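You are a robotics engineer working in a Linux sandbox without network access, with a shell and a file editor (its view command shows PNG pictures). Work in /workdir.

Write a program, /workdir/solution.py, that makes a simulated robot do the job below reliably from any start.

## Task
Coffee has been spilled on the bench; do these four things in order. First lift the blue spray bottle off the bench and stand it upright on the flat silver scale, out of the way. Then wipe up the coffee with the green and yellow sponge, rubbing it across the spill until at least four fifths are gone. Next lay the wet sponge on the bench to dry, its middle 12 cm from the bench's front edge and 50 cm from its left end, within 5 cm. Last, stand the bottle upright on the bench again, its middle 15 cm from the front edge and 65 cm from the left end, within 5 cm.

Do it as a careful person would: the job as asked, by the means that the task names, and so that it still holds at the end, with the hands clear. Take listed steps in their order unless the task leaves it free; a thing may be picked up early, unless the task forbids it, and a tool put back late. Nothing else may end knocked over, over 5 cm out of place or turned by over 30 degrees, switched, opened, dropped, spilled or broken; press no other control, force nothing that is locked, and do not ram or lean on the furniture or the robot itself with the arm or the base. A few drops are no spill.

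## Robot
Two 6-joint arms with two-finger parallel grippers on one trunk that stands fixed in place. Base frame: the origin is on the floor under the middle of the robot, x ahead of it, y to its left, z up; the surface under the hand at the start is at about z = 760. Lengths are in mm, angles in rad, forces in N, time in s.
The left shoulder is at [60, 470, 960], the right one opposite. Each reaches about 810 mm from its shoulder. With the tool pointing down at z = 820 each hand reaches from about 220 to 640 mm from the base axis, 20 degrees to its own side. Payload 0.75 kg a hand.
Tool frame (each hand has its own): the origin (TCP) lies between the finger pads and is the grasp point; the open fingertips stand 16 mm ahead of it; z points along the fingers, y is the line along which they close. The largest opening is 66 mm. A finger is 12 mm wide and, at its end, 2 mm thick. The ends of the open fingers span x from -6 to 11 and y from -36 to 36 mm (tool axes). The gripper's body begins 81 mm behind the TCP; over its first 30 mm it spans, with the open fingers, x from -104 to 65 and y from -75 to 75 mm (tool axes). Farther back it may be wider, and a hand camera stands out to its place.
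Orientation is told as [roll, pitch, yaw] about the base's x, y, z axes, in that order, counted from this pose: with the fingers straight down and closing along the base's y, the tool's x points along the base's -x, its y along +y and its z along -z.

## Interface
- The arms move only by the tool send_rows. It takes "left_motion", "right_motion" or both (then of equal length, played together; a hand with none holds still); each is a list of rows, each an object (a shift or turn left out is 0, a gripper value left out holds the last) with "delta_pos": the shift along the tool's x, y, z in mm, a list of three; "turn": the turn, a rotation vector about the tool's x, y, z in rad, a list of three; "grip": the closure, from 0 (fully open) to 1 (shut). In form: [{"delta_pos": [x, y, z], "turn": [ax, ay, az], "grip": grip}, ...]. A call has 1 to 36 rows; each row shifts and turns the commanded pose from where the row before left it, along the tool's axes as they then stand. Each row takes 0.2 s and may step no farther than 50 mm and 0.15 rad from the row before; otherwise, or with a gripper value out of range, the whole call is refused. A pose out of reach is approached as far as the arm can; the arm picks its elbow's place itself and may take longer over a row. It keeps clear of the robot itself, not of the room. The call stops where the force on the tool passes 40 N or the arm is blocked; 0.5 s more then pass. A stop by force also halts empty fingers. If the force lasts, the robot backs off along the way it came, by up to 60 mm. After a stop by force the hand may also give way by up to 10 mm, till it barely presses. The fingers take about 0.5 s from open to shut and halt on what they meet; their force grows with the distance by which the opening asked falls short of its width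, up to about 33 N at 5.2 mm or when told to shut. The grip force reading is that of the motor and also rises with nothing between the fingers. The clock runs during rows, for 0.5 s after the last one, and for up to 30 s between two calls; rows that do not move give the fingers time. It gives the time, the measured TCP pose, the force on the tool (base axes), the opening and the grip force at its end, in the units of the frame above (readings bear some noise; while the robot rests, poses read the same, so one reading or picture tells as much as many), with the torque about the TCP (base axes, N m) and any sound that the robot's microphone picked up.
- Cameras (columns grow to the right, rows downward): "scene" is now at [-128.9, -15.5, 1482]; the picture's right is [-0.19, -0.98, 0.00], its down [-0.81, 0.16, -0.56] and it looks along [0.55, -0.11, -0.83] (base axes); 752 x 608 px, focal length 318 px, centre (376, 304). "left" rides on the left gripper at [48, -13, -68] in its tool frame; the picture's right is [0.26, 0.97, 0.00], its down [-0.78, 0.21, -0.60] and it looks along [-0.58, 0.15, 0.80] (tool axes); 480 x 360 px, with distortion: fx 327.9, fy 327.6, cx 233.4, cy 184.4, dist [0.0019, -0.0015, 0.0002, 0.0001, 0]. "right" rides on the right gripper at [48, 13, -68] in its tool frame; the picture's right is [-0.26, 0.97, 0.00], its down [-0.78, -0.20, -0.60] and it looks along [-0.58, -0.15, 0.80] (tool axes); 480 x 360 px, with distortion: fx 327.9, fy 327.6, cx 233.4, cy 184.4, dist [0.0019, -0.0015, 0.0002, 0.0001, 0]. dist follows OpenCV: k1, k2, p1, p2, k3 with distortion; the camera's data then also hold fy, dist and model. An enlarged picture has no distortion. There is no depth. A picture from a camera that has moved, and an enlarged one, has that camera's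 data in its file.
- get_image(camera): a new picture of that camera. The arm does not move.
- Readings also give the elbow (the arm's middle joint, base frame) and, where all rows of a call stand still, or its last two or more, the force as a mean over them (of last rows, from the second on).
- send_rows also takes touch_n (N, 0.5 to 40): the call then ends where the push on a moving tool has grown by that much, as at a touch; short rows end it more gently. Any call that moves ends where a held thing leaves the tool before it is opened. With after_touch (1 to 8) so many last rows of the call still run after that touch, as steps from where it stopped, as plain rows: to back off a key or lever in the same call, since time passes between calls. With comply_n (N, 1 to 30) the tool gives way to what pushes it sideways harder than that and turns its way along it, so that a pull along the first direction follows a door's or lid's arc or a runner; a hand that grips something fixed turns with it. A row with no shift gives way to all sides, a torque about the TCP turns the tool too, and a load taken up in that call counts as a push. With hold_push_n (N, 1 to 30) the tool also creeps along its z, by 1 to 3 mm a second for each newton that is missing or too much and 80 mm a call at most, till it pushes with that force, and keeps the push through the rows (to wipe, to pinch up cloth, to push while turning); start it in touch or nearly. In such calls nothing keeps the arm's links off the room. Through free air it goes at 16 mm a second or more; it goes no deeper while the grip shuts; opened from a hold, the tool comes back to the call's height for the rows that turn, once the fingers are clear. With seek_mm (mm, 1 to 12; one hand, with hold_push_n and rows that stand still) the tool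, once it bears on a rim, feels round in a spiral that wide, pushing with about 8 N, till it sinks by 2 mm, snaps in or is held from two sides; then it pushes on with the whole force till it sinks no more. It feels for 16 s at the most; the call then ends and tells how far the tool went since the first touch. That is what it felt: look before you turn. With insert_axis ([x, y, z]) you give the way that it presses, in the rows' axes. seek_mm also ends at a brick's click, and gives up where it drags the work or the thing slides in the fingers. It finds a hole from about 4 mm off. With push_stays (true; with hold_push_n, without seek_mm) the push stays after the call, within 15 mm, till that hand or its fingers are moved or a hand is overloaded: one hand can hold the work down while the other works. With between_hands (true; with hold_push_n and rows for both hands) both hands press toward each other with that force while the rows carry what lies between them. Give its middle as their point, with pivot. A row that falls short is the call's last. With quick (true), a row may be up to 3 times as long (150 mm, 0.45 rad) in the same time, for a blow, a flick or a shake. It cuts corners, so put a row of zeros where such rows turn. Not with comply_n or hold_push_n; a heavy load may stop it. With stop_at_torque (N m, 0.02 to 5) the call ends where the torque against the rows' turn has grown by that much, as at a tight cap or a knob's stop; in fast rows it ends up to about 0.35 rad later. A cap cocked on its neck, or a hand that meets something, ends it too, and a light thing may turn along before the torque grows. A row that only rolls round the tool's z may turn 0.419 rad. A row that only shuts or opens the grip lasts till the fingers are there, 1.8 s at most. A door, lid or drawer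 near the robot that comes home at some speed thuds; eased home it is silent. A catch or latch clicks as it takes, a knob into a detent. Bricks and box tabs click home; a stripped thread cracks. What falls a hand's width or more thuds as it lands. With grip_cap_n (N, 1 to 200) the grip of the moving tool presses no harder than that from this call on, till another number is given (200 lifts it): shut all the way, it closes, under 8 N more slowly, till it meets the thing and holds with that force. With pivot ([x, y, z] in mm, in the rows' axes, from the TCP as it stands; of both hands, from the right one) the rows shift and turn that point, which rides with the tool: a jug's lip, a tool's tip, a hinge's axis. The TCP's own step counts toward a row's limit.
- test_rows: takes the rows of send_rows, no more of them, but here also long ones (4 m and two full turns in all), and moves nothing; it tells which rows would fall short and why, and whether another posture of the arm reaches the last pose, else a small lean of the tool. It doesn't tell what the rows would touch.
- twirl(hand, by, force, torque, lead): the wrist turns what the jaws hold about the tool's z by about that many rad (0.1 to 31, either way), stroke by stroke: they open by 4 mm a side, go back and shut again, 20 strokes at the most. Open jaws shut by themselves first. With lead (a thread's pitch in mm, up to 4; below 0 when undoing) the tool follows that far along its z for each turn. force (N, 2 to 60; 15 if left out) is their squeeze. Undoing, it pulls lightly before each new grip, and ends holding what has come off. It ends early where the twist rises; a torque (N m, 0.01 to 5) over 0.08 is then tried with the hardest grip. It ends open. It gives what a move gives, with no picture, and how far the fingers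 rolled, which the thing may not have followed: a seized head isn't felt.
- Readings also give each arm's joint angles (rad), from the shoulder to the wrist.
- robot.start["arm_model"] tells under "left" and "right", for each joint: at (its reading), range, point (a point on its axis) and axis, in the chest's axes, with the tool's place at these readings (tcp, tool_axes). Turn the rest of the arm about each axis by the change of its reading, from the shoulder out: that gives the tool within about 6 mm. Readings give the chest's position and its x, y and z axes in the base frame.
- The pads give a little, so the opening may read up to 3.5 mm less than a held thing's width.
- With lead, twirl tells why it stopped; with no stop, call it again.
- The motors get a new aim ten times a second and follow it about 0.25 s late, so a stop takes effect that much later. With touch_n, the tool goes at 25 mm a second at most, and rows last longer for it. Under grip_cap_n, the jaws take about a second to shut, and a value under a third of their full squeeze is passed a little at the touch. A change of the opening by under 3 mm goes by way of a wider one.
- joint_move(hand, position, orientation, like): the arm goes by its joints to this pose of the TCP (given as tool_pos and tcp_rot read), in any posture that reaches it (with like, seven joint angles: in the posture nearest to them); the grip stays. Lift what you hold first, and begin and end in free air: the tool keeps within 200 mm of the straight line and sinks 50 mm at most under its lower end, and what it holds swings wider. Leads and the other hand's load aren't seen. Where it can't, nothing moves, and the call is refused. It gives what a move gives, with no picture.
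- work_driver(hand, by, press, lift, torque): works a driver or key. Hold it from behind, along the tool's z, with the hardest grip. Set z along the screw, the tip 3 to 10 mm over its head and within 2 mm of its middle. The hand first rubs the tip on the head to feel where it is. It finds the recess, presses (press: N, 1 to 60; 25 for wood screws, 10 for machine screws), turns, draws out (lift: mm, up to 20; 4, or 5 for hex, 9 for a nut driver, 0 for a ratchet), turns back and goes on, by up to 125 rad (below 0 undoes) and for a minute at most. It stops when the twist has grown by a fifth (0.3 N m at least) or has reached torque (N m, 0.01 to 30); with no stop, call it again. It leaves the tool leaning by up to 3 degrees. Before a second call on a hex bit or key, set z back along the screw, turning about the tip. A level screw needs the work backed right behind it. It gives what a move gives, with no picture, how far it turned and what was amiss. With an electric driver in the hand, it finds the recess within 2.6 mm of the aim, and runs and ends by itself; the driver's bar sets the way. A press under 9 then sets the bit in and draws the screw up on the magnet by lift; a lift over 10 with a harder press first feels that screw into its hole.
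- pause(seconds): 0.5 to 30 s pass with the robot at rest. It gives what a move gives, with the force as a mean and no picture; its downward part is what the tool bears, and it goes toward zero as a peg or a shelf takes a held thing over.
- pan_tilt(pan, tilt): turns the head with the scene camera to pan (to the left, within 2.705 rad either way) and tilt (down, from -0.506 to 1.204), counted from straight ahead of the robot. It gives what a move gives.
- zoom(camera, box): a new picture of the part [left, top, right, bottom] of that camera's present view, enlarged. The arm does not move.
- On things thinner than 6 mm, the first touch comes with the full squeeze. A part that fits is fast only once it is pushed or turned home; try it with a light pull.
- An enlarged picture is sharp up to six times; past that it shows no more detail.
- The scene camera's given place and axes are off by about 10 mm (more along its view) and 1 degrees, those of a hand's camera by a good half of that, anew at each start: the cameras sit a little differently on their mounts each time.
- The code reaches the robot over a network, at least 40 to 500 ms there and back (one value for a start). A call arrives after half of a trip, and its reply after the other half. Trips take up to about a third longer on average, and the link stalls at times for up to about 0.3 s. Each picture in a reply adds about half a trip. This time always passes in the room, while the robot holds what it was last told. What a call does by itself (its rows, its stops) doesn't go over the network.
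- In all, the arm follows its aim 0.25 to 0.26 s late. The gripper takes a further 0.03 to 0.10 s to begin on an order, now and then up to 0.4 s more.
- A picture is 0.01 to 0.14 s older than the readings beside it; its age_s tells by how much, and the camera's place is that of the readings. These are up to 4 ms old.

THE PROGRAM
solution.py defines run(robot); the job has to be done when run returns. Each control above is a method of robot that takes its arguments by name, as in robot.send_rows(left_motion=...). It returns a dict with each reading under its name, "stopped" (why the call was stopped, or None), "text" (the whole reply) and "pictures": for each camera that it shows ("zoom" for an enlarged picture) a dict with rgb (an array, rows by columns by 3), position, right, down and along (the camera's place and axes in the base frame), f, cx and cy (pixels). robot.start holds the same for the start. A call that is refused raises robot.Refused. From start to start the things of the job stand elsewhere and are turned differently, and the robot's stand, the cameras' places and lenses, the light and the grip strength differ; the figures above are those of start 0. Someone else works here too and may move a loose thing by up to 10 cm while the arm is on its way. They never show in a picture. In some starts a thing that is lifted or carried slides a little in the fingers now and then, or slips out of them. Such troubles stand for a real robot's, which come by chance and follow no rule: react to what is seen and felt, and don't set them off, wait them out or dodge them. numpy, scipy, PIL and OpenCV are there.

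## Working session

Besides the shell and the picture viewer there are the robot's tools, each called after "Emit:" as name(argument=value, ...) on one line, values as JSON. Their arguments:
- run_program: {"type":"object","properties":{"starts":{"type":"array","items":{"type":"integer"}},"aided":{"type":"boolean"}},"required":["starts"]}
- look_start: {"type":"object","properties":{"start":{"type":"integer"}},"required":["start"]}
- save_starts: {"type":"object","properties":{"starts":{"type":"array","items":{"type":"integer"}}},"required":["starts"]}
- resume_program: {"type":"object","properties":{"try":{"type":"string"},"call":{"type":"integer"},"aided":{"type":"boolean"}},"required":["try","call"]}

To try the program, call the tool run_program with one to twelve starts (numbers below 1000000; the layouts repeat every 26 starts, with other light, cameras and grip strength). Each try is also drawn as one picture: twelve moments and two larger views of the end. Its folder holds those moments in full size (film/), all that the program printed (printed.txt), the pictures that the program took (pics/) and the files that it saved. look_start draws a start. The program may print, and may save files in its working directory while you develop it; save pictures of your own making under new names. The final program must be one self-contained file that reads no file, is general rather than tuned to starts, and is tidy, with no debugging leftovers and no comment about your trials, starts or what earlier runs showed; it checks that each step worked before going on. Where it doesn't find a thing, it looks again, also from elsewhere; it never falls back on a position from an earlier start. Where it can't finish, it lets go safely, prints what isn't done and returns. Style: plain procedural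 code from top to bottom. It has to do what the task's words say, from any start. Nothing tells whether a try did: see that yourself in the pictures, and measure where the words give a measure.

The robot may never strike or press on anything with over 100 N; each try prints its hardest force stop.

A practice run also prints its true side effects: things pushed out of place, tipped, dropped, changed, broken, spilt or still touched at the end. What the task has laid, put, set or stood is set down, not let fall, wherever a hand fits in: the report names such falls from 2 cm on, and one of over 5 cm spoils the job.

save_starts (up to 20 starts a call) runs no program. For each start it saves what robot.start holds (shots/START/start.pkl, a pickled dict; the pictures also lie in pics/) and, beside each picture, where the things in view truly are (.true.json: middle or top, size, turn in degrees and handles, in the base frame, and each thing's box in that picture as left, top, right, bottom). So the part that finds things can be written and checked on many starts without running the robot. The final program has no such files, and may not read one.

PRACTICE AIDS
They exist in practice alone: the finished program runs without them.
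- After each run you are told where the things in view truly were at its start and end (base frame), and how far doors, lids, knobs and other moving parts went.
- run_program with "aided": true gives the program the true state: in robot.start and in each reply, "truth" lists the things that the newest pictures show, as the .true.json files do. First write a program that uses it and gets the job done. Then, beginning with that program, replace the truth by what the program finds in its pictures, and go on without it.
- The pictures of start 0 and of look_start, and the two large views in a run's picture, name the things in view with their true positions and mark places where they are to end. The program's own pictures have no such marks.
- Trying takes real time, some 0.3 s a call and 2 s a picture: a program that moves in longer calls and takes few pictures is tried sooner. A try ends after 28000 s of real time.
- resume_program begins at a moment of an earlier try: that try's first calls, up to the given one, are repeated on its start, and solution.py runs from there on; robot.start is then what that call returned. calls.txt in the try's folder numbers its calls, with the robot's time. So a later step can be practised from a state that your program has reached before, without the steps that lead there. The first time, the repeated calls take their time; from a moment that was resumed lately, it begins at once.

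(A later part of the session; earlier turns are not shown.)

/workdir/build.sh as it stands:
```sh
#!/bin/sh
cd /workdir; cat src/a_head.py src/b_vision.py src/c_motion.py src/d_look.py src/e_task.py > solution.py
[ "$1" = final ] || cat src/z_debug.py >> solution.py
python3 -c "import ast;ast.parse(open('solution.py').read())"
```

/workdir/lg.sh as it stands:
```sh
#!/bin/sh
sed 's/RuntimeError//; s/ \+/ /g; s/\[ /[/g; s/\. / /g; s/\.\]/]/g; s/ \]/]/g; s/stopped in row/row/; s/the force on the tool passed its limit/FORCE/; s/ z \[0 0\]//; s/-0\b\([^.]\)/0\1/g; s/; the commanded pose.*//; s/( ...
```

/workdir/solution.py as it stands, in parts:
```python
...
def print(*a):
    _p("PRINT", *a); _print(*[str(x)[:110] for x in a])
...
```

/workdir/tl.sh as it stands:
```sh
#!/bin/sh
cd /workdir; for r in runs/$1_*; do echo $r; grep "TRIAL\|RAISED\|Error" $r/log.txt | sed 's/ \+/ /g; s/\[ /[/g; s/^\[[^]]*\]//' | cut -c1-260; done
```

Emit:
run_program(starts=[2,49,54,56], aided=true)

```text
start 2: the program ran to its end; ended at 491 s after 244 calls; force stops 0; side effects: none; picture: runs/041_start2/film.png
truly, at the start (base frame, mm): glass cleaner bottle middle [440.0, 117.0, 872.0], turned -71.0 degrees; flat digital scale pan top [378.0, -100.0, 778.0], turned -90.0 degrees; bench sponge middle [348.0, 229.0, 776.0]; bench front top [410.0, -250.0, 760.0], turned -90.0 degrees; glass cleaner bottle trigger middle [430.0, 146.0, 940.0], turned to -0.0 degrees (shut 0.0, open 20.0); flat digital scale middle [360.0, -100.0, 769.0], turned -90.0 degrees; flat digital scale tare button middle [274.0, -155.0, 779.0], slid to -0.0 (shut 0.0, open 2.0); undersize washer middle [519.0, -22.0, 765.0], turned -90.0 degrees; black hex nut middle [520.0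, 17.0, 767.0], turned -70.0 degrees; thin hex bolt middle [516.0, 58.0, 768.0], turned -12.0 degrees; blue goods tray middle [540.0, 20.0, 771.0], turned -90.0 degrees; large washer middle [560.0, -20.0, 765.0], turned -90.0 degrees; long hex bolt middle [560.0, 60.0, 769.0], turned 10.0 degrees; grey console cable middle [635.0, -35.0, 765.0]; pen middle [525.0, 200.0, 765.0], turned -94.0 degrees; ink pad middle [528.0, 410.0, 767.0], turned -90.0 degrees
truly, at the end (base frame, mm): glass cleaner bottle middle [368.0, 91.0, 872.0], turned -101.0 degrees; flat digital scale pan top [378.0, -100.0, 778.0], turned -90.0 degrees; bench sponge middle [344.0, 234.0, 776.0]; bench front top [410.0, -250.0, 760.0], turned -90.0 degrees; blue dust cloth middle [350.0, 589.0, 764.0], its own corners [[234.0, 693.0, 764.0], [245.0, 476.0, 763.0], [463.0, 487.0, 767.0], [453.0, 702.0, 765.0]], 100% lying open; glass cleaner bottle trigger middle [374.0, 121.0, 940.0], turned to -0.0 degrees (shut 0.0, open 20.0); ink pad middle [528.0, 410.0, 767.0], turned -90.0 degrees; old yellow lot card middle [528.0, 620.0, 760.0], its own corners [[494.0, 685.0, 760.0], [487.0, 558.0, 760.0], [563.0, 554.0, 760.0], [569.0, 681.0, 760.0]], 100% lying open; ink pad lid middle [602.0, 410.0, 765.0], turned to 182.0 degrees (shut 0.0, open 182.0)
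truly, parts that move: glass cleaner bottle trigger turns from 0 (shut) to 20 (open) degrees: -0 at the start, -0 to -0 on the way, -0 at the end; flat digital scale tare button slides from 0 (shut) to 2 (open) mm: -0 at the start, -0 to -0 on the way, -0 at the end; ink pad lid turns from 0 (shut) to 182 (open) degrees: 182 at the start, 182 to 182 on the way, 182 at the end; count key slides from 0 (shut) to 4 (open) mm: -0 at the start, -0 to -0 on the way, -0 at the end; measure key slides from 0 (shut) to 4 (open) mm: -0 at the start, -0 to -0 on the way, -0 at the end; top lamp switch turns from -22 (shut) to 22 (open) degrees: 22 at the start, 22 to 22 on the way, 22 at the end; add to lot key slides from 0 (shut) to 4 (open) mm: -0 at the start, -0 to -0 on the way, -0 at the end; clear lot key slides from 0 (shut) to 4 (open) mm: -0 at the start, -0 to -0 on the way, -0 at the end
All four steps are done.

start 49: the program ran to its end; ended at 558 s after 270 calls; force stops 0; side effects: none; picture: runs/041_start49/film.png
truly, at the start (base frame, mm): glass cleaner bottle middle [430.0, -7.0, 872.0], turned -58.0 degrees; flat digital scale pan top [378.0, -200.0, 778.0], turned -90.0 degrees; bench sponge middle [383.0, 290.0, 776.0]; bench front top [410.0, -350.0, 760.0], turned -90.0 degrees; glass cleaner bottle trigger middle [413.0, 19.0, 940.0], turned to -0.0 degrees (shut 0.0, open 20.0); flat digital scale middle [360.0, -200.0, 769.0], turned -90.0 degrees; flat digital scale tare button middle [274.0, -255.0, 779.0], slid to -0.0 (shut 0.0, open 2.0); undersize washer middle [519.0, -122.0, 765.0], turned -90.0 degrees; black hex nut middle [520.0, -83.0, 767.0], turned -70.0 degrees; thin hex bolt middle [516.0, -42.0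, 768.0], turned -12.0 degrees; blue goods tray middle [540.0, -80.0, 771.0], turned -90.0 degrees; ink pad middle [528.0, 310.0, 767.0], turned -90.0 degrees; large washer middle [560.0, -120.0, 765.0], turned -90.0 degrees; long hex bolt middle [560.0, -40.0, 769.0], turned 10.0 degrees; pen middle [525.0, 100.0, 765.0], turned -94.0 degrees; count key middle [625.0, 181.0, 804.0], slid to -0.0 (shut 0.0, open 4.0)
truly, at the end (base frame, mm): glass cleaner bottle middle [375.0, -14.0, 872.0], turned -106.0 degrees; flat digital scale pan top [378.0, -200.0, 778.0], turned -90.0 degrees; bench sponge middle [344.0, 136.0, 776.0]; bench front top [410.0, -350.0, 760.0], turned -90.0 degrees; blue dust cloth middle [350.0, 489.0, 764.0], its own corners [[234.0, 593.0, 764.0], [245.0, 376.0, 763.0], [463.0, 387.0, 767.0], [453.0, 602.0, 765.0]], 100% lying open; flat digital scale tare button middle [274.0, -255.0, 779.0], slid to -0.0 (shut 0.0, open 2.0); old yellow lot card middle [528.0, 520.0, 760.0], its own corners [[493.0, 585.0, 760.0], [487.0, 459.0, 760.0], [563.0, 455.0, 760.0], [569.0, 581.0, 760.0]], 100% lying open; ink pad middle [528.0, 310.0, 767.0], turned -90.0 degrees; red reject tray middle [594.0, -412.0, 774.0], turned -90.0 degrees; flat digital scale middle [360.0, -200.0, 769.0], turned -90.0 degrees; green pass tray middle [594.0, -335.0, 774.0], turned -90.0 degrees; white lot card middle [620.0, 480.0, 760.0], turned -86.0 degrees; ink pad lid middle [602.0, 310.0, 765.0], turned to 182.0 degrees (shut 0.0, open 182.0)
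truly, parts that move: glass cleaner bottle trigger turns from 0 (shut) to 20 (open) degrees: -0 at the start, -0 to -0 on the way, -0 at the end; flat digital scale tare button slides from 0 (shut) to 2 (open) mm: -0 at the start, -0 to -0 on the way, -0 at the end; count key slides from 0 (shut) to 4 (open) mm: -0 at the start, -0 to -0 on the way, -0 at the end; ink pad lid turns from 0 (shut) to 182 (open) degrees: 182 at the start, 182 to 182 on the way, 182 at the end; add to lot key slides from 0 (shut) to 4 (open) mm: -0 at the start, -0 to -0 on the way, -0 at the end; clear lot key slides from 0 (shut) to 4 (open) mm: -0 at the start, -0 to -0 on the way, -0 at the end; measure key slides from 0 (shut) to 4 (open) mm: -0 at the start, -0 to -0 on the way, -0 at the end; top lamp switch turns from -22 (shut) to 22 (open) degrees: 22 at the start, 22 to 22 on the way, 22 at the end
All four steps are done.

start 54: the program ran to its end; ended at 392 s after 243 calls; force stops 0; side effects: none; picture: runs/041_start54/film.png
truly, at the start (base frame, mm): glass cleaner bottle middle [440.0, 117.0, 872.0], turned -71.0 degrees; flat digital scale pan top [378.0, -100.0, 778.0], turned -90.0 degrees; bench sponge middle [348.0, 229.0, 776.0]; bench front top [410.0, -250.0, 760.0], turned -90.0 degrees; glass cleaner bottle trigger middle [430.0, 146.0, 940.0], turned to -0.0 degrees (shut 0.0, open 20.0); flat digital scale middle [360.0, -100.0, 769.0], turned -90.0 degrees; flat digital scale tare button middle [274.0, -155.0, 779.0], slid to -0.0 (shut 0.0, open 2.0); black hex nut middle [520.0, 17.0, 767.0], turned -70.0 degrees; undersize washer middle [519.0, -22.0, 765.0], turned -90.0 degrees; thin hex bolt middle [516.0, 58.0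, 768.0], turned -12.0 degrees; blue goods tray middle [540.0, 20.0, 771.0], turned -90.0 degrees; large washer middle [560.0, -20.0, 765.0], turned -90.0 degrees; long hex bolt middle [560.0, 60.0, 769.0], turned 10.0 degrees; ink pad middle [528.0, 410.0, 767.0], turned -90.0 degrees; blue dust cloth middle [350.0, 589.0, 764.0], its own corners [[234.0, 693.0, 764.0], [245.0, 476.0, 763.0], [463.0, 487.0, 767.0], [453.0, 702.0, 765.0]], 100% lying open; clear lot key middle [625.0, 119.0, 804.0], slid to -0.0 (shut 0.0, open 4.0)
truly, at the end (base frame, mm): glass cleaner bottle middle [367.0, 107.0, 872.0], turned -86.0 degrees; flat digital scale pan top [378.0, -100.0, 778.0], turned -90.0 degrees; bench sponge middle [340.0, 248.0, 776.0]; bench front top [410.0, -250.0, 760.0], turned -90.0 degrees; blue dust cloth middle [350.0, 589.0, 764.0], its own corners [[234.0, 693.0, 764.0], [245.0, 476.0, 763.0], [463.0, 487.0, 767.0], [453.0, 702.0, 765.0]], 100% lying open; glass cleaner bottle trigger middle [366.0, 137.0, 940.0], turned to -0.0 degrees (shut 0.0, open 20.0); ink pad middle [528.0, 410.0, 767.0], turned -90.0 degrees; old yellow lot card middle [528.0, 620.0, 760.0], its own corners [[493.0, 685.0, 760.0], [487.0, 559.0, 760.0], [563.0, 555.0, 760.0], [569.0, 681.0, 760.0]], 100% lying open; ink pad lid middle [602.0, 410.0, 765.0], turned to 182.0 degrees (shut 0.0, open 182.0); count key middle [625.0, 281.0, 804.0], slid to -0.0 (shut 0.0, open 4.0)
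truly, parts that move: glass cleaner bottle trigger turns from 0 (shut) to 20 (open) degrees: -0 at the start, -0 to -0 on the way, -0 at the end; flat digital scale tare button slides from 0 (shut) to 2 (open) mm: -0 at the start, -0 to -0 on the way, -0 at the end; clear lot key slides from 0 (shut) to 4 (open) mm: -0 at the start, -0 to -0 on the way, -0 at the end; ink pad lid turns from 0 (shut) to 182 (open) degrees: 182 at the start, 182 to 182 on the way, 182 at the end; count key slides from 0 (shut) to 4 (open) mm: -0 at the start, -0 to -0 on the way, -0 at the end; measure key slides from 0 (shut) to 4 (open) mm: -0 at the start, -0 to -0 on the way, -0 at the end; back light switch turns from -22 (shut) to 22 (open) degrees: 22 at the start, 22 to 22 on the way, 22 at the end; top lamp switch turns from -22 (shut) to 22 (open) degrees: 22 at the start, 22 to 22 on the way, 22 at the end
All four steps are done.

start 56: the program ran to its end; ended at 434 s after 240 calls; force stops 0; side effects: none; picture: runs/041_start56/film.png
truly, at the start (base frame, mm): glass cleaner bottle middle [424.0, -16.0, 872.0], turned -170.0 degrees; flat digital scale pan top [378.0, -200.0, 778.0], turned -90.0 degrees; bench sponge middle [409.0, 288.0, 776.0]; bench front top [410.0, -350.0, 760.0], turned -90.0 degrees; glass cleaner bottle trigger middle [455.0, -10.0, 940.0], turned to -0.0 degrees (shut 0.0, open 20.0); flat digital scale middle [360.0, -200.0, 769.0], turned -90.0 degrees; flat digital scale tare button middle [274.0, -255.0, 779.0], slid to -0.0 (shut 0.0, open 2.0); black hex nut middle [520.0, -83.0, 767.0], turned -70.0 degrees; thin hex bolt middle [516.0, -42.0, 768.0], turned -12.0 degrees; undersize washer middle [519.0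, -122.0, 765.0], turned -90.0 degrees; blue goods tray middle [540.0, -80.0, 771.0], turned -90.0 degrees; long hex bolt middle [560.0, -40.0, 769.0], turned 10.0 degrees; large washer middle [560.0, -120.0, 765.0], turned -90.0 degrees; pen middle [525.0, 100.0, 765.0], turned -94.0 degrees; clear lot key middle [625.0, 19.0, 804.0], slid to -0.0 (shut 0.0, open 4.0); grey console cable middle [635.0, -134.0, 765.0]
truly, at the end (base frame, mm): glass cleaner bottle middle [373.0, 13.0, 872.0], turned -131.0 degrees; flat digital scale pan top [378.0, -200.0, 778.0], turned -90.0 degrees; bench sponge middle [340.0, 154.0, 776.0]; bench front top [410.0, -350.0, 760.0], turned -90.0 degrees; blue dust cloth middle [350.0, 489.0, 764.0], its own corners [[234.0, 593.0, 764.0], [245.0, 376.0, 763.0], [463.0, 387.0, 767.0], [453.0, 602.0, 765.0]], 100% lying open; flat digital scale tare button middle [274.0, -255.0, 779.0], slid to -0.0 (shut 0.0, open 2.0); old yellow lot card middle [528.0, 520.0, 760.0], its own corners [[493.0, 585.0, 760.0], [487.0, 459.0, 760.0], [563.0, 455.0, 760.0], [569.0, 581.0, 760.0]], 100% lying open; ink pad middle [528.0, 310.0, 767.0], turned -90.0 degrees; red reject tray middle [594.0, -412.0, 774.0], turned -90.0 degrees; flat digital scale middle [360.0, -200.0, 769.0], turned -90.0 degrees; glass cleaner bottle trigger middle [393.0, 36.0, 940.0], turned to -0.0 degrees (shut 0.0, open 20.0); white lot card middle [620.0, 480.0, 760.0], turned -86.0 degrees; green pass tray middle [594.0, -335.0, 774.0], turned -90.0 degrees
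truly, parts that move: glass cleaner bottle trigger turns from 0 (shut) to 20 (open) degrees: -0 at the start, -0 to -0 on the way, -0 at the end; flat digital scale tare button slides from 0 (shut) to 2 (open) mm: -0 at the start, -0 to -0 on the way, -0 at the end; clear lot key slides from 0 (shut) to 4 (open) mm: -0 at the start, -0 to -0 on the way, -0 at the end; ink pad lid turns from 0 (shut) to 182 (open) degrees: 182 at the start, 182 to 182 on the way, 182 at the end; add to lot key slides from 0 (shut) to 4 (open) mm: -0 at the start, -0 to -0 on the way, -0 at the end; measure key slides from 0 (shut) to 4 (open) mm: -0 at the start, -0 to -0 on the way, -0 at the end; field knob turns from -35 (shut) to 35 (open) degrees: -35 at the start, -35 to -35 on the way, -35 at the end; top lamp switch turns from -22 (shut) to 22 (open) degrees: 22 at the start, 22 to 22 on the way, 22 at the end
All four steps are done.
```

```bash
cd /workdir; for s in 2 49 54 56; do echo == $s; grep -h "sponge_clings\|PRINT" runs/041_start$s/log.txt | sed 's/sponge_clings -> //; s/ \+/ /g' | cut -c1-100; done
```

```text
== 2
[ 147.5 c74] False fit12 q [100. 0.] truth [342.0, 235.0, 776.0]
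[ 201.9 c100] False fit18 q [100. 0.] truth [361.0, 267.0, 776.0]
[ 255.9 c126] False fit24 q [100. 0.] truth [345.0, 296.0, 776.0]
[ 309.9 c152] False fit30 q [100. 0.] truth [360.0, 236.0, 776.0]
[ 366.0 c178] False fit36 q [100. 0.] truth [345.0, 266.0, 776.0]
[ 420.8 c206] False fit43 q [100. 0.] truth [344.0, 234.0, 776.0]
[ 487.9 c244] PRINT All four steps are done.
== 49
[ 203.1 c102] False fit18 q [100. 0.] truth [342.0, 139.0, 776.0]
[ 259.1 c128] False fit24 q [100. 0.] truth [360.0, 166.0, 776.0]
[ 315.5 c154] False fit30 q [100. 0.] truth [344.0, 197.0, 776.0]
[ 371.2 c180] False fit36 q [100. 0.] truth [358.0, 138.0, 776.0]
[ 430.8 c206] False fit42 q [100. 0.] truth [345.0, 167.0, 776.0]
[ 487.9 c234] False fit49 q [100. 0.] truth [344.0, 136.0, 776.0]
[ 555.1 c270] PRINT All four steps are done.
== 54
[ 116.5 c73] False fit12 q [100. 0.] truth [338.0, 246.0, 776.0]
[ 160.5 c99] False fit18 q [100. 0.] truth [353.0, 279.0, 776.0]
[ 204.6 c125] False fit24 q [100. 0.] truth [339.0, 309.0, 776.0]
[ 247.2 c151] False fit30 q [100. 0.] truth [355.0, 248.0, 776.0]
[ 292.3 c177] False fit36 q [100. 0.] truth [335.0, 277.0, 776.0]
[ 336.1 c205] False fit43 q [100. 0.] truth [340.0, 248.0, 776.0]
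[ 391.5 c243] PRINT All four steps are done.
== 56
[ 127.9 c72] False fit12 q [99. 0.] truth [340.0, 155.0, 776.0]
[ 176.9 c98] False fit18 q [100. 0.] truth [356.0, 185.0, 776.0]
[ 226.2 c124] False fit24 q [100. 0.] truth [340.0, 215.0, 776.0]
[ 274.6 c150] False fit30 q [100. 0.] truth [353.0, 156.0, 776.0]
[ 327.1 c176] False fit36 q [100. 0.] truth [339.0, 184.0, 776.0]
[ 376.2 c204] False fit43 q [100. 35.] truth [340.0, 154.0, 776.0]
[ 431.7 c240] PRINT All four steps are done.
```

```bash
cd /workdir && cp -r src /tmp/src_ctx8_b && ./build.sh; cat >> solution.py <<'E'

STEPS = STEPS[:5] + (STEPS[1], STEPS[4]) * 3
E
```

```text
(no output)
```

Emit:
run_program(starts=[61,63,72,69], aided=true)

```text
start 61: the program ran to its end; ended at 512 s after 302 calls; force stops 0; side effects: none; picture: runs/042_start61/film.png
truly, at the start (base frame, mm): glass cleaner bottle middle [425.0, -37.0, 872.0], turned -4.0 degrees; flat digital scale pan top [378.0, -200.0, 778.0], turned -90.0 degrees; bench sponge middle [422.0, 88.0, 776.0]; bench front top [410.0, -350.0, 760.0], turned -90.0 degrees; glass cleaner bottle trigger middle [394.0, -35.0, 940.0], turned to -0.0 degrees (shut 0.0, open 20.0); flat digital scale middle [360.0, -200.0, 769.0], turned -90.0 degrees; flat digital scale tare button middle [274.0, -255.0, 779.0], slid to -0.0 (shut 0.0, open 2.0); undersize washer middle [519.0, -122.0, 765.0], turned -90.0 degrees; black hex nut middle [520.0, -83.0, 767.0], turned -70.0 degrees; thin hex bolt middle [516.0, -42.0, 768.0], turned -12.0 degrees; blue goods tray middle [540.0, -80.0, 771.0], turned -90.0 degrees; large washer middle [560.0, -120.0, 765.0], turned -90.0 degrees; long hex bolt middle [560.0, -40.0, 769.0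], turned 10.0 degrees; pen middle [525.0, 100.0, 765.0], turned -94.0 degrees; ink pad middle [528.0, 310.0, 767.0], turned -90.0 degrees; measure key middle [625.0, 127.0, 804.0], slid to -0.0 (shut 0.0, open 4.0)
truly, at the end (base frame, mm): glass cleaner bottle middle [373.0, -8.0, 872.0], turned 45.0 degrees; flat digital scale pan top [378.0, -200.0, 778.0], turned -90.0 degrees; bench sponge middle [342.0, 143.0, 776.0]; bench front top [410.0, -350.0, 760.0], turned -90.0 degrees; blue dust cloth middle [350.0, 489.0, 764.0], its own corners [[234.0, 593.0, 764.0], [245.0, 376.0, 763.0], [463.0, 387.0, 767.0], [453.0, 602.0, 765.0]], 100% lying open; flat digital scale tare button middle [274.0, -255.0, 779.0], slid to -0.0 (shut 0.0, open 2.0); old yellow lot card middle [528.0, 520.0, 760.0], its own corners [[493.0, 585.0, 760.0], [487.0, 458.0, 760.0], [563.0, 454.0, 760.0], [569.0, 581.0, 760.0]], 100% lying open; ink pad middle [528.0, 310.0, 767.0], turned -90.0 degrees; red reject tray middle [594.0, -412.0, 774.0], turned -90.0 degrees; flat digital scale middle [360.0, -200.0, 769.0], turned -90.0 degrees; white lot card middle [620.0, 480.0, 760.0], turned -86.0 degrees; green pass tray middle [594.0, -335.0, 774.0], turned -90.0 degrees; ink pad lid middle [602.0, 310.0, 765.0], turned to 182.0 degrees (shut 0.0, open 182.0)
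truly, parts that move: glass cleaner bottle trigger turns from 0 (shut) to 20 (open) degrees: -0 at the start, -0 to -0 on the way, -0 at the end; flat digital scale tare button slides from 0 (shut) to 2 (open) mm: -0 at the start, -0 to -0 on the way, -0 at the end; measure key slides from 0 (shut) to 4 (open) mm: -0 at the start, -0 to -0 on the way, -0 at the end; clear lot key slides from 0 (shut) to 4 (open) mm: -0 at the start, -0 to -0 on the way, -0 at the end; ink pad lid turns from 0 (shut) to 182 (open) degrees: 182 at the start, 182 to 182 on the way, 182 at the end; add to lot key slides from 0 (shut) to 4 (open) mm: -0 at the start, -0 to -0 on the way, -0 at the end; field knob turns from -35 (shut) to 35 (open) degrees: -35 at the start, -35 to -35 on the way, -35 at the end; top lamp switch turns from -22 (shut) to 22 (open) degrees: 22 at the start, 22 to 22 on the way, 22 at the end
Starting afresh, as the bottle slipped out of the fingers
All four steps are done.

start 63: the program ran to its end; ended at 497 s after 314 calls; force stops 0; side effects: none; picture: runs/042_start63/film.png
truly, at the start (base frame, mm): glass cleaner bottle middle [425.0, -11.0, 872.0], turned -72.0 degrees; flat digital scale pan top [378.0, -200.0, 778.0], turned -90.0 degrees; bench sponge middle [410.0, 218.0, 776.0]; bench front top [410.0, -350.0, 760.0], turned -90.0 degrees; glass cleaner bottle trigger middle [416.0, 18.0, 940.0], turned to -0.0 degrees (shut 0.0, open 20.0); flat digital scale middle [360.0, -200.0, 769.0], turned -90.0 degrees; flat digital scale tare button middle [274.0, -255.0, 779.0], slid to -0.0 (shut 0.0, open 2.0); undersize washer middle [519.0, -122.0, 765.0], turned -90.0 degrees; black hex nut middle [520.0,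 -83.0, 767.0], turned -70.0 degrees; thin hex bolt middle [516.0, -42.0, 768.0], turned -12.0 degrees; blue goods tray middle [540.0, -80.0, 771.0], turned -90.0 degrees; pen middle [525.0, 100.0, 765.0], turned -94.0 degrees; ink pad middle [528.0, 310.0, 767.0], turned -90.0 degrees; large washer middle [560.0, -120.0, 765.0], turned -90.0 degrees; count key middle [625.0, 181.0, 804.0], slid to -0.0 (shut 0.0, open 4.0); long hex bolt middle [560.0, -40.0, 769.0], turned 10.0 degrees
truly, at the end (base frame, mm): glass cleaner bottle middle [384.0, 34.0, 872.0], turned -133.0 degrees; flat digital scale pan top [378.0, -200.0, 778.0], turned -90.0 degrees; bench sponge middle [337.0, 171.0, 776.0]; bench front top [410.0, -350.0, 760.0], turned -90.0 degrees; blue dust cloth middle [350.0, 489.0, 764.0], its own corners [[234.0, 593.0, 764.0], [245.0, 376.0, 763.0], [463.0, 387.0, 767.0], [453.0, 602.0, 765.0]], 100% lying open; flat digital scale tare button middle [274.0, -255.0, 779.0], slid to -0.0 (shut 0.0, open 2.0); old yellow lot card middle [528.0, 520.0, 760.0], its own corners [[493.0, 585.0, 760.0], [487.0, 458.0, 760.0], [563.0, 454.0, 760.0], [569.0, 581.0, 760.0]], 100% lying open; ink pad middle [528.0, 310.0, 767.0], turned -90.0 degrees; red reject tray middle [594.0, -412.0, 774.0], turned -90.0 degrees; flat digital scale middle [360.0, -200.0, 769.0], turned -90.0 degrees; glass cleaner bottle trigger middle [405.0, 56.0, 940.0], turned to -0.0 degrees (shut 0.0, open 20.0); white lot card middle [620.0, 480.0, 760.0], turned -86.0 degrees; ink pad lid middle [602.0, 310.0, 765.0], turned to 182.0 degrees (shut 0.0, open 182.0); green pass tray middle [594.0, -335.0, 774.0], turned -90.0 degrees
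truly, parts that move: glass cleaner bottle trigger turns from 0 (shut) to 20 (open) degrees: -0 at the start, -0 to -0 on the way, -0 at the end; flat digital scale tare button slides from 0 (shut) to 2 (open) mm: -0 at the start, -0 to -0 on the way, -0 at the end; count key slides from 0 (shut) to 4 (open) mm: -0 at the start, -0 to -0 on the way, -0 at the end; ink pad lid turns from 0 (shut) to 182 (open) degrees: 182 at the start, 182 to 182 on the way, 182 at the end; clear lot key slides from 0 (shut) to 4 (open) mm: -0 at the start, -0 to -0 on the way, -0 at the end; add to lot key slides from 0 (shut) to 4 (open) mm: -0 at the start, -0 to -0 on the way, -0 at the end; measure key slides from 0 (shut) to 4 (open) mm: -0 at the start, -0 to -0 on the way, -0 at the end; main switch turns from -22 (shut) to 22 (open) degrees: 22 at the start, 22 to 22 on the way, 22 at the end
Starting afresh, as the bottle slid in the fingers
While letting go: the right arm was stopped: stopped in row 2 (right hand): the held thing left the tool; the 
Starting afresh, as the right arm was stopped: stopped in row 13 (right hand): the held thing left the tool; t
All four steps are done.

start 72: the program ran to its end; ended at 519 s after 277 calls; force stops 0; side effects: none; picture: runs/042_start72/film.png
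truly, at the start (base frame, mm): glass cleaner bottle middle [412.0, -25.0, 872.0], turned 83.0 degrees; flat digital scale pan top [378.0, -200.0, 778.0], turned -90.0 degrees; bench sponge middle [403.0, 132.0, 776.0]; bench front top [410.0, -350.0, 760.0], turned -90.0 degrees; glass cleaner bottle trigger middle [408.0, -56.0, 940.0], turned to -0.0 degrees (shut 0.0, open 20.0); flat digital scale middle [360.0, -200.0, 769.0], turned -90.0 degrees; flat digital scale tare button middle [274.0, -255.0, 779.0], slid to -0.0 (shut 0.0, open 2.0); pen middle [525.0, 100.0, 765.0], turned -94.0 degrees; ink pad middle [528.0, 310.0, 767.0], turned -90.0 degrees; count key middle [625.0, 181.0, 804.0], slid to -0.0 (shut 0.0, open 4.0); measure key middle [625.0, 127.0, 804.0], slid to -0.0 (shut 0.0, open 4.0); thin hex bolt middle [516.0, -42.0, 768.0], turned -12.0 degrees; add to lot key middle [625.0, 73.0, 804.0], slid to -0.0 (shut 0.0, open 4.0); black hex nut middle [520.0, -83.0, 767.0], turned -70.0 degrees; undersize washer middle [519.0, -122.0, 765.0], turned -90.0 degrees; long hex bolt middle [560.0, -40.0, 769.0], turned 10.0 degrees
truly, at the end (base frame, mm): glass cleaner bottle middle [368.0, -3.0, 872.0], turned 74.0 degrees; flat digital scale pan top [378.0, -200.0, 778.0], turned -90.0 degrees; bench sponge middle [339.0, 147.0, 776.0]; bench front top [410.0, -350.0, 760.0], turned -90.0 degrees; blue dust cloth middle [350.0, 489.0, 764.0], its own corners [[234.0, 593.0, 764.0], [245.0, 376.0, 763.0], [463.0, 387.0, 767.0], [453.0, 602.0, 765.0]], 100% lying open; flat digital scale tare button middle [274.0, -255.0, 779.0], slid to -0.0 (shut 0.0, open 2.0); old yellow lot card middle [528.0, 520.0, 760.0], its own corners [[493.0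, 585.0, 760.0], [487.0, 459.0, 760.0], [563.0, 455.0, 760.0], [569.0, 581.0, 760.0]], 100% lying open; ink pad middle [528.0, 310.0, 767.0], turned -90.0 degrees; red reject tray middle [594.0, -412.0, 774.0], turned -90.0 degrees; flat digital scale middle [360.0, -200.0, 769.0], turned -90.0 degrees; white lot card middle [620.0, 480.0, 760.0], turned -86.0 degrees; green pass tray middle [594.0, -335.0, 774.0], turned -90.0 degrees; ink pad lid middle [602.0, 310.0, 765.0], turned to 182.0 degrees (shut 0.0, open 182.0)
truly, parts that move: glass cleaner bottle trigger turns from 0 (shut) to 20 (open) degrees: -0 at the start, -0 to -0 on the way, -0 at the end; flat digital scale tare button slides from 0 (shut) to 2 (open) mm: -0 at the start, -0 to -0 on the way, -0 at the end; count key slides from 0 (shut) to 4 (open) mm: -0 at the start, -0 to -0 on the way, -0 at the end; measure key slides from 0 (shut) to 4 (open) mm: -0 at the start, -0 to -0 on the way, -0 at the end; add to lot key slides from 0 (shut) to 4 (open) mm: -0 at the start, -0 to -0 on the way, -0 at the end; ink pad lid turns from 0 (shut) to 182 (open) degrees: 182 at the start, 182 to 182 on the way, 182 at the end; clear lot key slides from 0 (shut) to 4 (open) mm: -0 at the start, -0 to -0 on the way, -0 at the end; top lamp switch turns from -22 (shut) to 22 (open) degrees: 22 at the start, 22 to 22 on the way, 22 at the end
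All four steps are done.

start 69: the program ran to its end; ended at 423 s after 259 calls; force stops 0; side effects: none; picture: runs/042_start69/film.png
truly, at the start (base frame, mm): glass cleaner bottle middle [404.0, -118.0, 872.0], turned -83.0 degrees; flat digital scale pan top [378.0, -300.0, 778.0], turned -90.0 degrees; bench sponge middle [317.0, 144.0, 776.0]; bench front top [410.0, -450.0, 760.0], turned -90.0 degrees; glass cleaner bottle trigger middle [400.0, -87.0, 940.0], turned to -0.0 degrees (shut 0.0, open 20.0); flat digital scale middle [360.0, -300.0, 769.0], turned -90.0 degrees; flat digital scale tare button middle [274.0, -355.0, 779.0], slid to -0.0 (shut 0.0, open 2.0); undersize washer middle [519.0, -222.0, 765.0], turned -90.0 degrees; large washer middle [560.0, -220.0, 765.0], turned -90.0 degrees; blue goods tray middle [540.0, -180.0, 771.0], turned -90.0 degrees; thin hex bolt middle [516.0, -142.0, 768.0], turned -12.0 degrees; green pass tray middle [594.0, -435.0, 774.0], turned -90.0 degrees; pen middle [525.0, 0.0, 765.0], turned -94.0 degrees; grey console cable middle [635.0, -235.0, 765.0]; ink pad middle [528.0, 210.0, 767.0], turned -90.0 degrees; hex nut middle [702.0, -361.0, 823.0], turned -78.0 degrees
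truly, at the end (base frame, mm): glass cleaner bottle middle [379.0, -81.0, 872.0], turned -138.0 degrees; flat digital scale pan top [378.0, -300.0, 778.0], turned -90.0 degrees; bench sponge middle [335.0, 65.0, 776.0]; bench front top [410.0, -450.0, 760.0], turned -90.0 degrees; blue dust cloth middle [350.0, 389.0, 764.0], its own corners [[234.0, 493.0, 764.0], [245.0, 276.0, 763.0], [463.0, 287.0, 767.0], [453.0, 502.0, 765.0]], 100% lying open; flat digital scale tare button middle [274.0, -355.0, 779.0], slid to -0.0 (shut 0.0, open 2.0); flat digital scale middle [360.0, -300.0, 769.0], turned -90.0 degrees; old yellow lot card middle [528.0, 420.0, 760.0], its own corners [[493.0, 485.0, 760.0], [487.0, 358.0, 760.0], [563.0, 354.0, 760.0], [569.0, 481.0, 760.0]], 100% lying open; red reject tray middle [594.0, -512.0, 774.0], turned -90.0 degrees; green pass tray middle [594.0, -435.0, 774.0], turned -90.0 degrees; white lot card middle [620.0, 380.0, 760.0], turned -86.0 degrees; ink pad middle [528.0, 210.0, 767.0], turned -90.0 degrees
truly, parts that move: glass cleaner bottle trigger turns from 0 (shut) to 20 (open) degrees: -0 at the start, -0 to -0 on the way, -0 at the end; flat digital scale tare button slides from 0 (shut) to 2 (open) mm: -0 at the start, -0 to -0 on the way, -0 at the end; clear lot key slides from 0 (shut) to 4 (open) mm: -0 at the start, -0 to -0 on the way, -0 at the end; add to lot key slides from 0 (shut) to 4 (open) mm: -0 at the start, -0 to -0 on the way, -0 at the end; measure key slides from 0 (shut) to 4 (open) mm: -0 at the start, -0 to -0 on the way, -0 at the end; ink pad lid turns from 0 (shut) to 182 (open) degrees: 182 at the start, 182 to 182 on the way, 182 at the end; count key slides from 0 (shut) to 4 (open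) mm: -0 at the start, -0 to -0 on the way, -0 at the end; main switch turns from -22 (shut) to 22 (open) degrees: 22 at the start, 22 to 22 on the way, 22 at the end
All four steps are done.
```

```bash
cd /workdir; for s in 61 63; do echo == $s; ./lg.sh 042_start$s | grep -B7 -A7 "PRINT Starting" | grep -v "^--\|scale_outline" | cut -c1-150; done
```

```text
== 61
[32.2 c14] measure -> ([432.1 -25.5 763.1], <yaw 176.0 z [-1.8 -1.1]>) d [-11.6 2.1 3.7] in tool [-65 -18.5 74] fit2 q [73 76] err [-1.4 12.1 3.4]
[34.9 c15] move r at [348.1 -18.5 961.2] err [0.3 1 -2.8] rot 0.4 w 481 F [3 18 -5] op 66.0
[37.9 c16] move r at [429.7 -25.5 976.1] err [-0.4 -0.1 2] rot 0.6 w 499 F [-8 -16 2] op 66.0
[39.2 c17] set_grip -> 23.80 [429.9 -24.9 976.2] 33.0
[39.2 c18] sight -> ([430.2 -35.6 760], <yaw 176.0 z [0 0]>) d [-1.9 -10.1 0] fit3 q [4 96] err [-3.3 0 0.5]
[40.9 c19] move r at [429.3 -25.5 976.6] err [-0.6 -0.6 -11.6] rot 1.3 w 502 F [-1 -1 -13] op 23.8
[43.0 c20] move r at [430.6 -26.2 1025.9] err [0.7 -1.3 7.7] rot 0.7 w 509 F [2 0 -9] op 0.0
[43.0 c20] PRINT Starting afresh, as the bottle slipped out of the fingers
[44.6 c21] set_grip -> 65.30 [430 -26.5 1027.4] 0.1
[45.8 c22] move r at [430.1 -25.9 1048.4] err [0.1 0.6 -1.6] rot 0.2 w 515 F [1 0 -7] op 65.3
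[51.6 c23] move r at [311 -502.5 1066.2] err [1 -2.5 -3.8] rot 2.2 w 398 F [-9 2 -8] op 65.3
[51.6 c23] let_go 
[51.6 c26] find_bottle -> ([441 -42.4 760], <yaw 173.5>) fit4 q [87 80] err [6.5 -6.4 0.5]
== 63
[279.0 c173] move r at [331.8 -27.8 986.2] err [-0.6 -0.1 -1.4] rot 0.5 w 411 F [-9 -13 -3] op 65.6
[281.6 c174] move r at [374.6 37.6 969.6] err [0.4 0.5 0.4] rot 0.3 w 477 F [-10 -16 -3] op 65.6
[283.2 c175] set_grip -> 24.00 [375.5 37.8 969.9] 29.4
[283.2 c176] sight -> ([391.3 29.6 760], <yaw 57.1>) d [-2 1.6 0] fit38 q [95 86] err [21.9 6.7 -0.5] tilt 1
[284.5 c177] move r at [374.4 36.4 969.9] err [-1.1 -1.4 -12] rot 1.4 w 479 F [-3 -4 -14] op 23.8
[286.5 c178] move r at [375.1 36.9 1021] err [-0.4 -0.9 9.1] rot 0.9 w 491 F [1 0 -8] op 24.0
[286.5 c179] sight -> ([378.9 32.4 768.5], <yaw 57.1 z [1.1 -0.6]>) d [-12 3.7 -42.6] fit39 q [92 79] err [10.5 7.6 9]
[286.5 c179] PRINT Starting afresh, as the bottle slid in the fingers
[287.7 c180] send RAISED ('the right arm was stopped: row 2 (right hand): the held thing left the tool
[287.7 c180] move RAISED ('the right arm was stopped: row 2 (right hand): the held thing left the tool
[287.7 c180] PRINT While letting go: the right arm was stopped: row 2 (right hand): the held thing left the tool
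[289.1 c181] set_grip -> 65.90 [374.8 37 1021.5] 0.1
[290.1 c182] move r at [375.2 37.6 1045] err [0.4 0.6 -5] rot 0.4 w 503 F [0 -1 -8] op 65.9
[296.4 c183] move r at [310.1 -501.7 1065.8] err [0.1 -1.7 -4.2] rot 1.7 w 397 F [-9 3 -10] op 65.9
[296.4 c183] let_go 
[355.8 c223] set_grip -> 23.80 [379 -181.5 987.3] 29.1
[355.8 c224] sight -> ([388.1 -194.2 778], <yaw 40.8 z [0 0]>) d [-5.8 -10.1 0] fit50 q [96 70] err [19.6 -0.6 -0.5] tilt 1
[357.1 c225] move r at [377.6 -183.7 992.6] err [-1.4 -2.2 -6.7] rot 0.8 w 330 F [1 1 -17] op 23.8
[358.4 c226] move r at [378.9 -182.3 1010.8] err [-0.1 -0.8 -0.5] rot 0.4 w 341 F [1 2 -18] op 23.8
[358.4 c227] sight -> ([391.3 -197.4 800.1], <yaw 39.2 z [-0.7 0.6]>) d [3.3 -2.5 -1.4] fit51 q [97 73] err [23.9 -4.1 -1.4] tilt 1
[361.8 c228] send RAISED ('the right arm was stopped: row 13 (right hand): the held thing left the tool
[361.8 c228] move RAISED ('the right arm was stopped: row 13 (right hand): the held thing left the tool
[361.8 c228] PRINT Starting afresh, as the right arm was stopped: row 13 (right hand): the held thing left the tool
[363.6 c229] set_grip -> 65.90 [382.7 -36.1 1009.1] 0.1
[365.5 c230] move r at [350.2 -69.4 1069.6] err [-0.8 -3.7 7.8] rot 1.0 w 427 F [9 13 1] op 65.9
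[370.6 c231] move r at [309.4 -501.3 1065.7] err [-0.6 -1.3 -4.3] rot 1.3 w 397 F [-10 3 -11] op 65.9
[370.6 c231] let_go 
[370.6 c233] find_bottle -> ([391.1 -68.6 760], <yaw 32.4>) fit52 q [89 81] err [21.2 4 0.5]
[370.6 c233] plan_carry -> ((right, 0.00, 0.99, 0.52), [390 32 760]) 
[376.9 c234] move r at [241.4 -69.1 1013.8] err [0.3 0.8 -8.2] rot 1.6 w 487 F [-5 -17 -8] op 65.9
```

```bash
cd /workdir && ./lg.sh 040_start49 | head -9 | cut -c1-170; ./build.sh final && python3 - <<'E'
import ast, re, collections
s = open("solution.py").read(); t = ast.parse(s)
names = collections.Counter(n.id for n in ast.walk(t) if isinstance(n, ast.Name) and isinstance(n.ctx, ast.Load))
defs = [n.name for n in t.body if isinstance(n, ast.FunctionDef)] + [x.id for n in t.body if isinstance(n, ast.Assign) for tt in n.targets for x in ast.walk(tt) if isinstance(x, ast.Name)]
print("unused:", [d for d in defs if not names[d]])
for f in ast.walk(t):
    if isinstance(f, ast.FunctionDef):
        loads = {n.id for n in ast.walk(f) if isinstance(n, ast.Name) and isinstance(n.ctx, ast.Load)}
        stores = {n.id for n in ast.walk(f) if isinstance(n, ast.Name) and isinstance(n.ctx, ast.Store)} | {a.arg for a in f.args.args}
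        if stores - loads - {"_"}: print(f.name, stores - loads - {"_"})
L = s.split("\n"); print(len(L), collections.Counter(min(len(l) // 10 * 10, 140) for l in L if len(l) > 119))
print([w for w in ("truth", "open(", "pickle", "debug", "start 0", "sleep") if w in s])
E
grep -n '.\{121,\}' solution.py | cut -c1-170
```

```text
[3.1 c1] move l at [308.8 448.6 1070.3] err [-1.2 -1.4 0.3] rot 0.6 w 398 F [12 -2 5] op 65.9
[12.5 c3] move r at [308.8 -499.8 1070.4] err [-1.2 0.2 0.4] rot 1.3 w 399 F [-4 2 -7] op 65.9
[13.9 c6] scale_outline -> ([331.8 -183 778], -0.03, 0.92) 
[13.9 c6] find_scale -> ([331.8 -183 778], <yaw -1.8 z [0 0]>) 
[13.9 c8] find_sponge -> ({..}, ([353.2 293.5 760], <yaw 109.0>)) fit0 q [94 85] err [-29.8 3.5 0]
[13.9 c10] find_sponge -> ({..}, ([353.2 293.5 760], <yaw 109.2>)) fit1 q [94 84] err [-29.8 3.5 0]
[13.9 c10] plan_carry -> ((left, 3.14, 0.00, -1.31), [385 303.5 760]) 
[27.2 c11] move l at [349.4 318.3 1045.4] err [4.5 1.2 -4.6] rot 0.7 w 435 F [-11 6 -7] op 65.9
[29.8 c12] move l at [342.4 316.1 902.8] err [-2.5 -1 1.8] rot 0.3 w 353 F [2 -1 7] op 65.9
unused: ['run']
1220 Counter({120: 14, 130: 3})
[]
51:FINGER_HULL = np.array([[x, y, 16] for x in (-3.5, 8) for y in (33, 35.5)] + [[x, y, -45] for x in (-23, 23) for y in (36, 58)])
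53:    (20, 25, 25), (-20, 25, 25), (80, 40, -55), (70, 85, -110), (-110, 85, -90), (55, 55, -250), (-55, 55, -250))], float)
255:            return np.r_[cv2.GaussianBlur((drawn - window["seen"]) * weight, (0, 0), blur).ravel(), trial / (spread + 1e-9)]
364:            lengthwise = cv2.dilate(cv2.blur(np.clip(sign * along_y, -0.1, 0.25), (1, 2 * half_x - 11)), np.ones((1, 3)))
444:    slope = np.arcsin(wrist[2] / distance) - np.arccos((distance**2 + FOREARM**2 - UPPER_ARM**2) / (2 * distance * FOREARM))
500:    return [{"delta_pos": (rot.T @ (next_pos - pos)).tolist(), "turn": Rotation.from_matrix(rot.T @ next_rot).as_rotvec().tolist()}
543:            follow(robot, hand, line(tool_pose(hand), (pos, rot), min(step, 16.0 / (1 + 1.5 * stops)) if slow else step))
795:    fits = [refine(pic, thing, seeming + shift * across, rot, spread, (22, 60, 130)) for shift in (0, spread[0], -spread[0])]
796:    found, rot = max(fits, key=lambda fit: agreement(pic, thing, *fit) @ thing["weights"] - np.linalg.norm(fit[0] - seeming) / 400)
972:    """Takes the bottle and stands it on the place (both as the scene camera has them), or for a start beside the scale."""
974:    beside = np.r_[middle[:2], BENCH_Z] + rot @ (33, np.copysign(SCALE_HALF[1] + 63, seen[0][1] + place[1] - 2 * middle[1]), 0)
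1029:    follow(robot, hand, [tool_pose(hand)] + [roll_in_pose(tips, tool, side, stage) for stage in np.linspace(1, 3, 25)[1:]])
1054:    grips = [grip_pose(seen[0] + known["biases"][-1], seen[1], SPONGE_GRIP, flip, share * lean) for share in (1, 0.5, 0)]
1070:    known["sponge grip"] = hand, held - np.r_[(pos - bias)[:2], BENCH_Z], about_z(wrap(final - heading_of(rot[:, 0]) - flip)) @ tool
```

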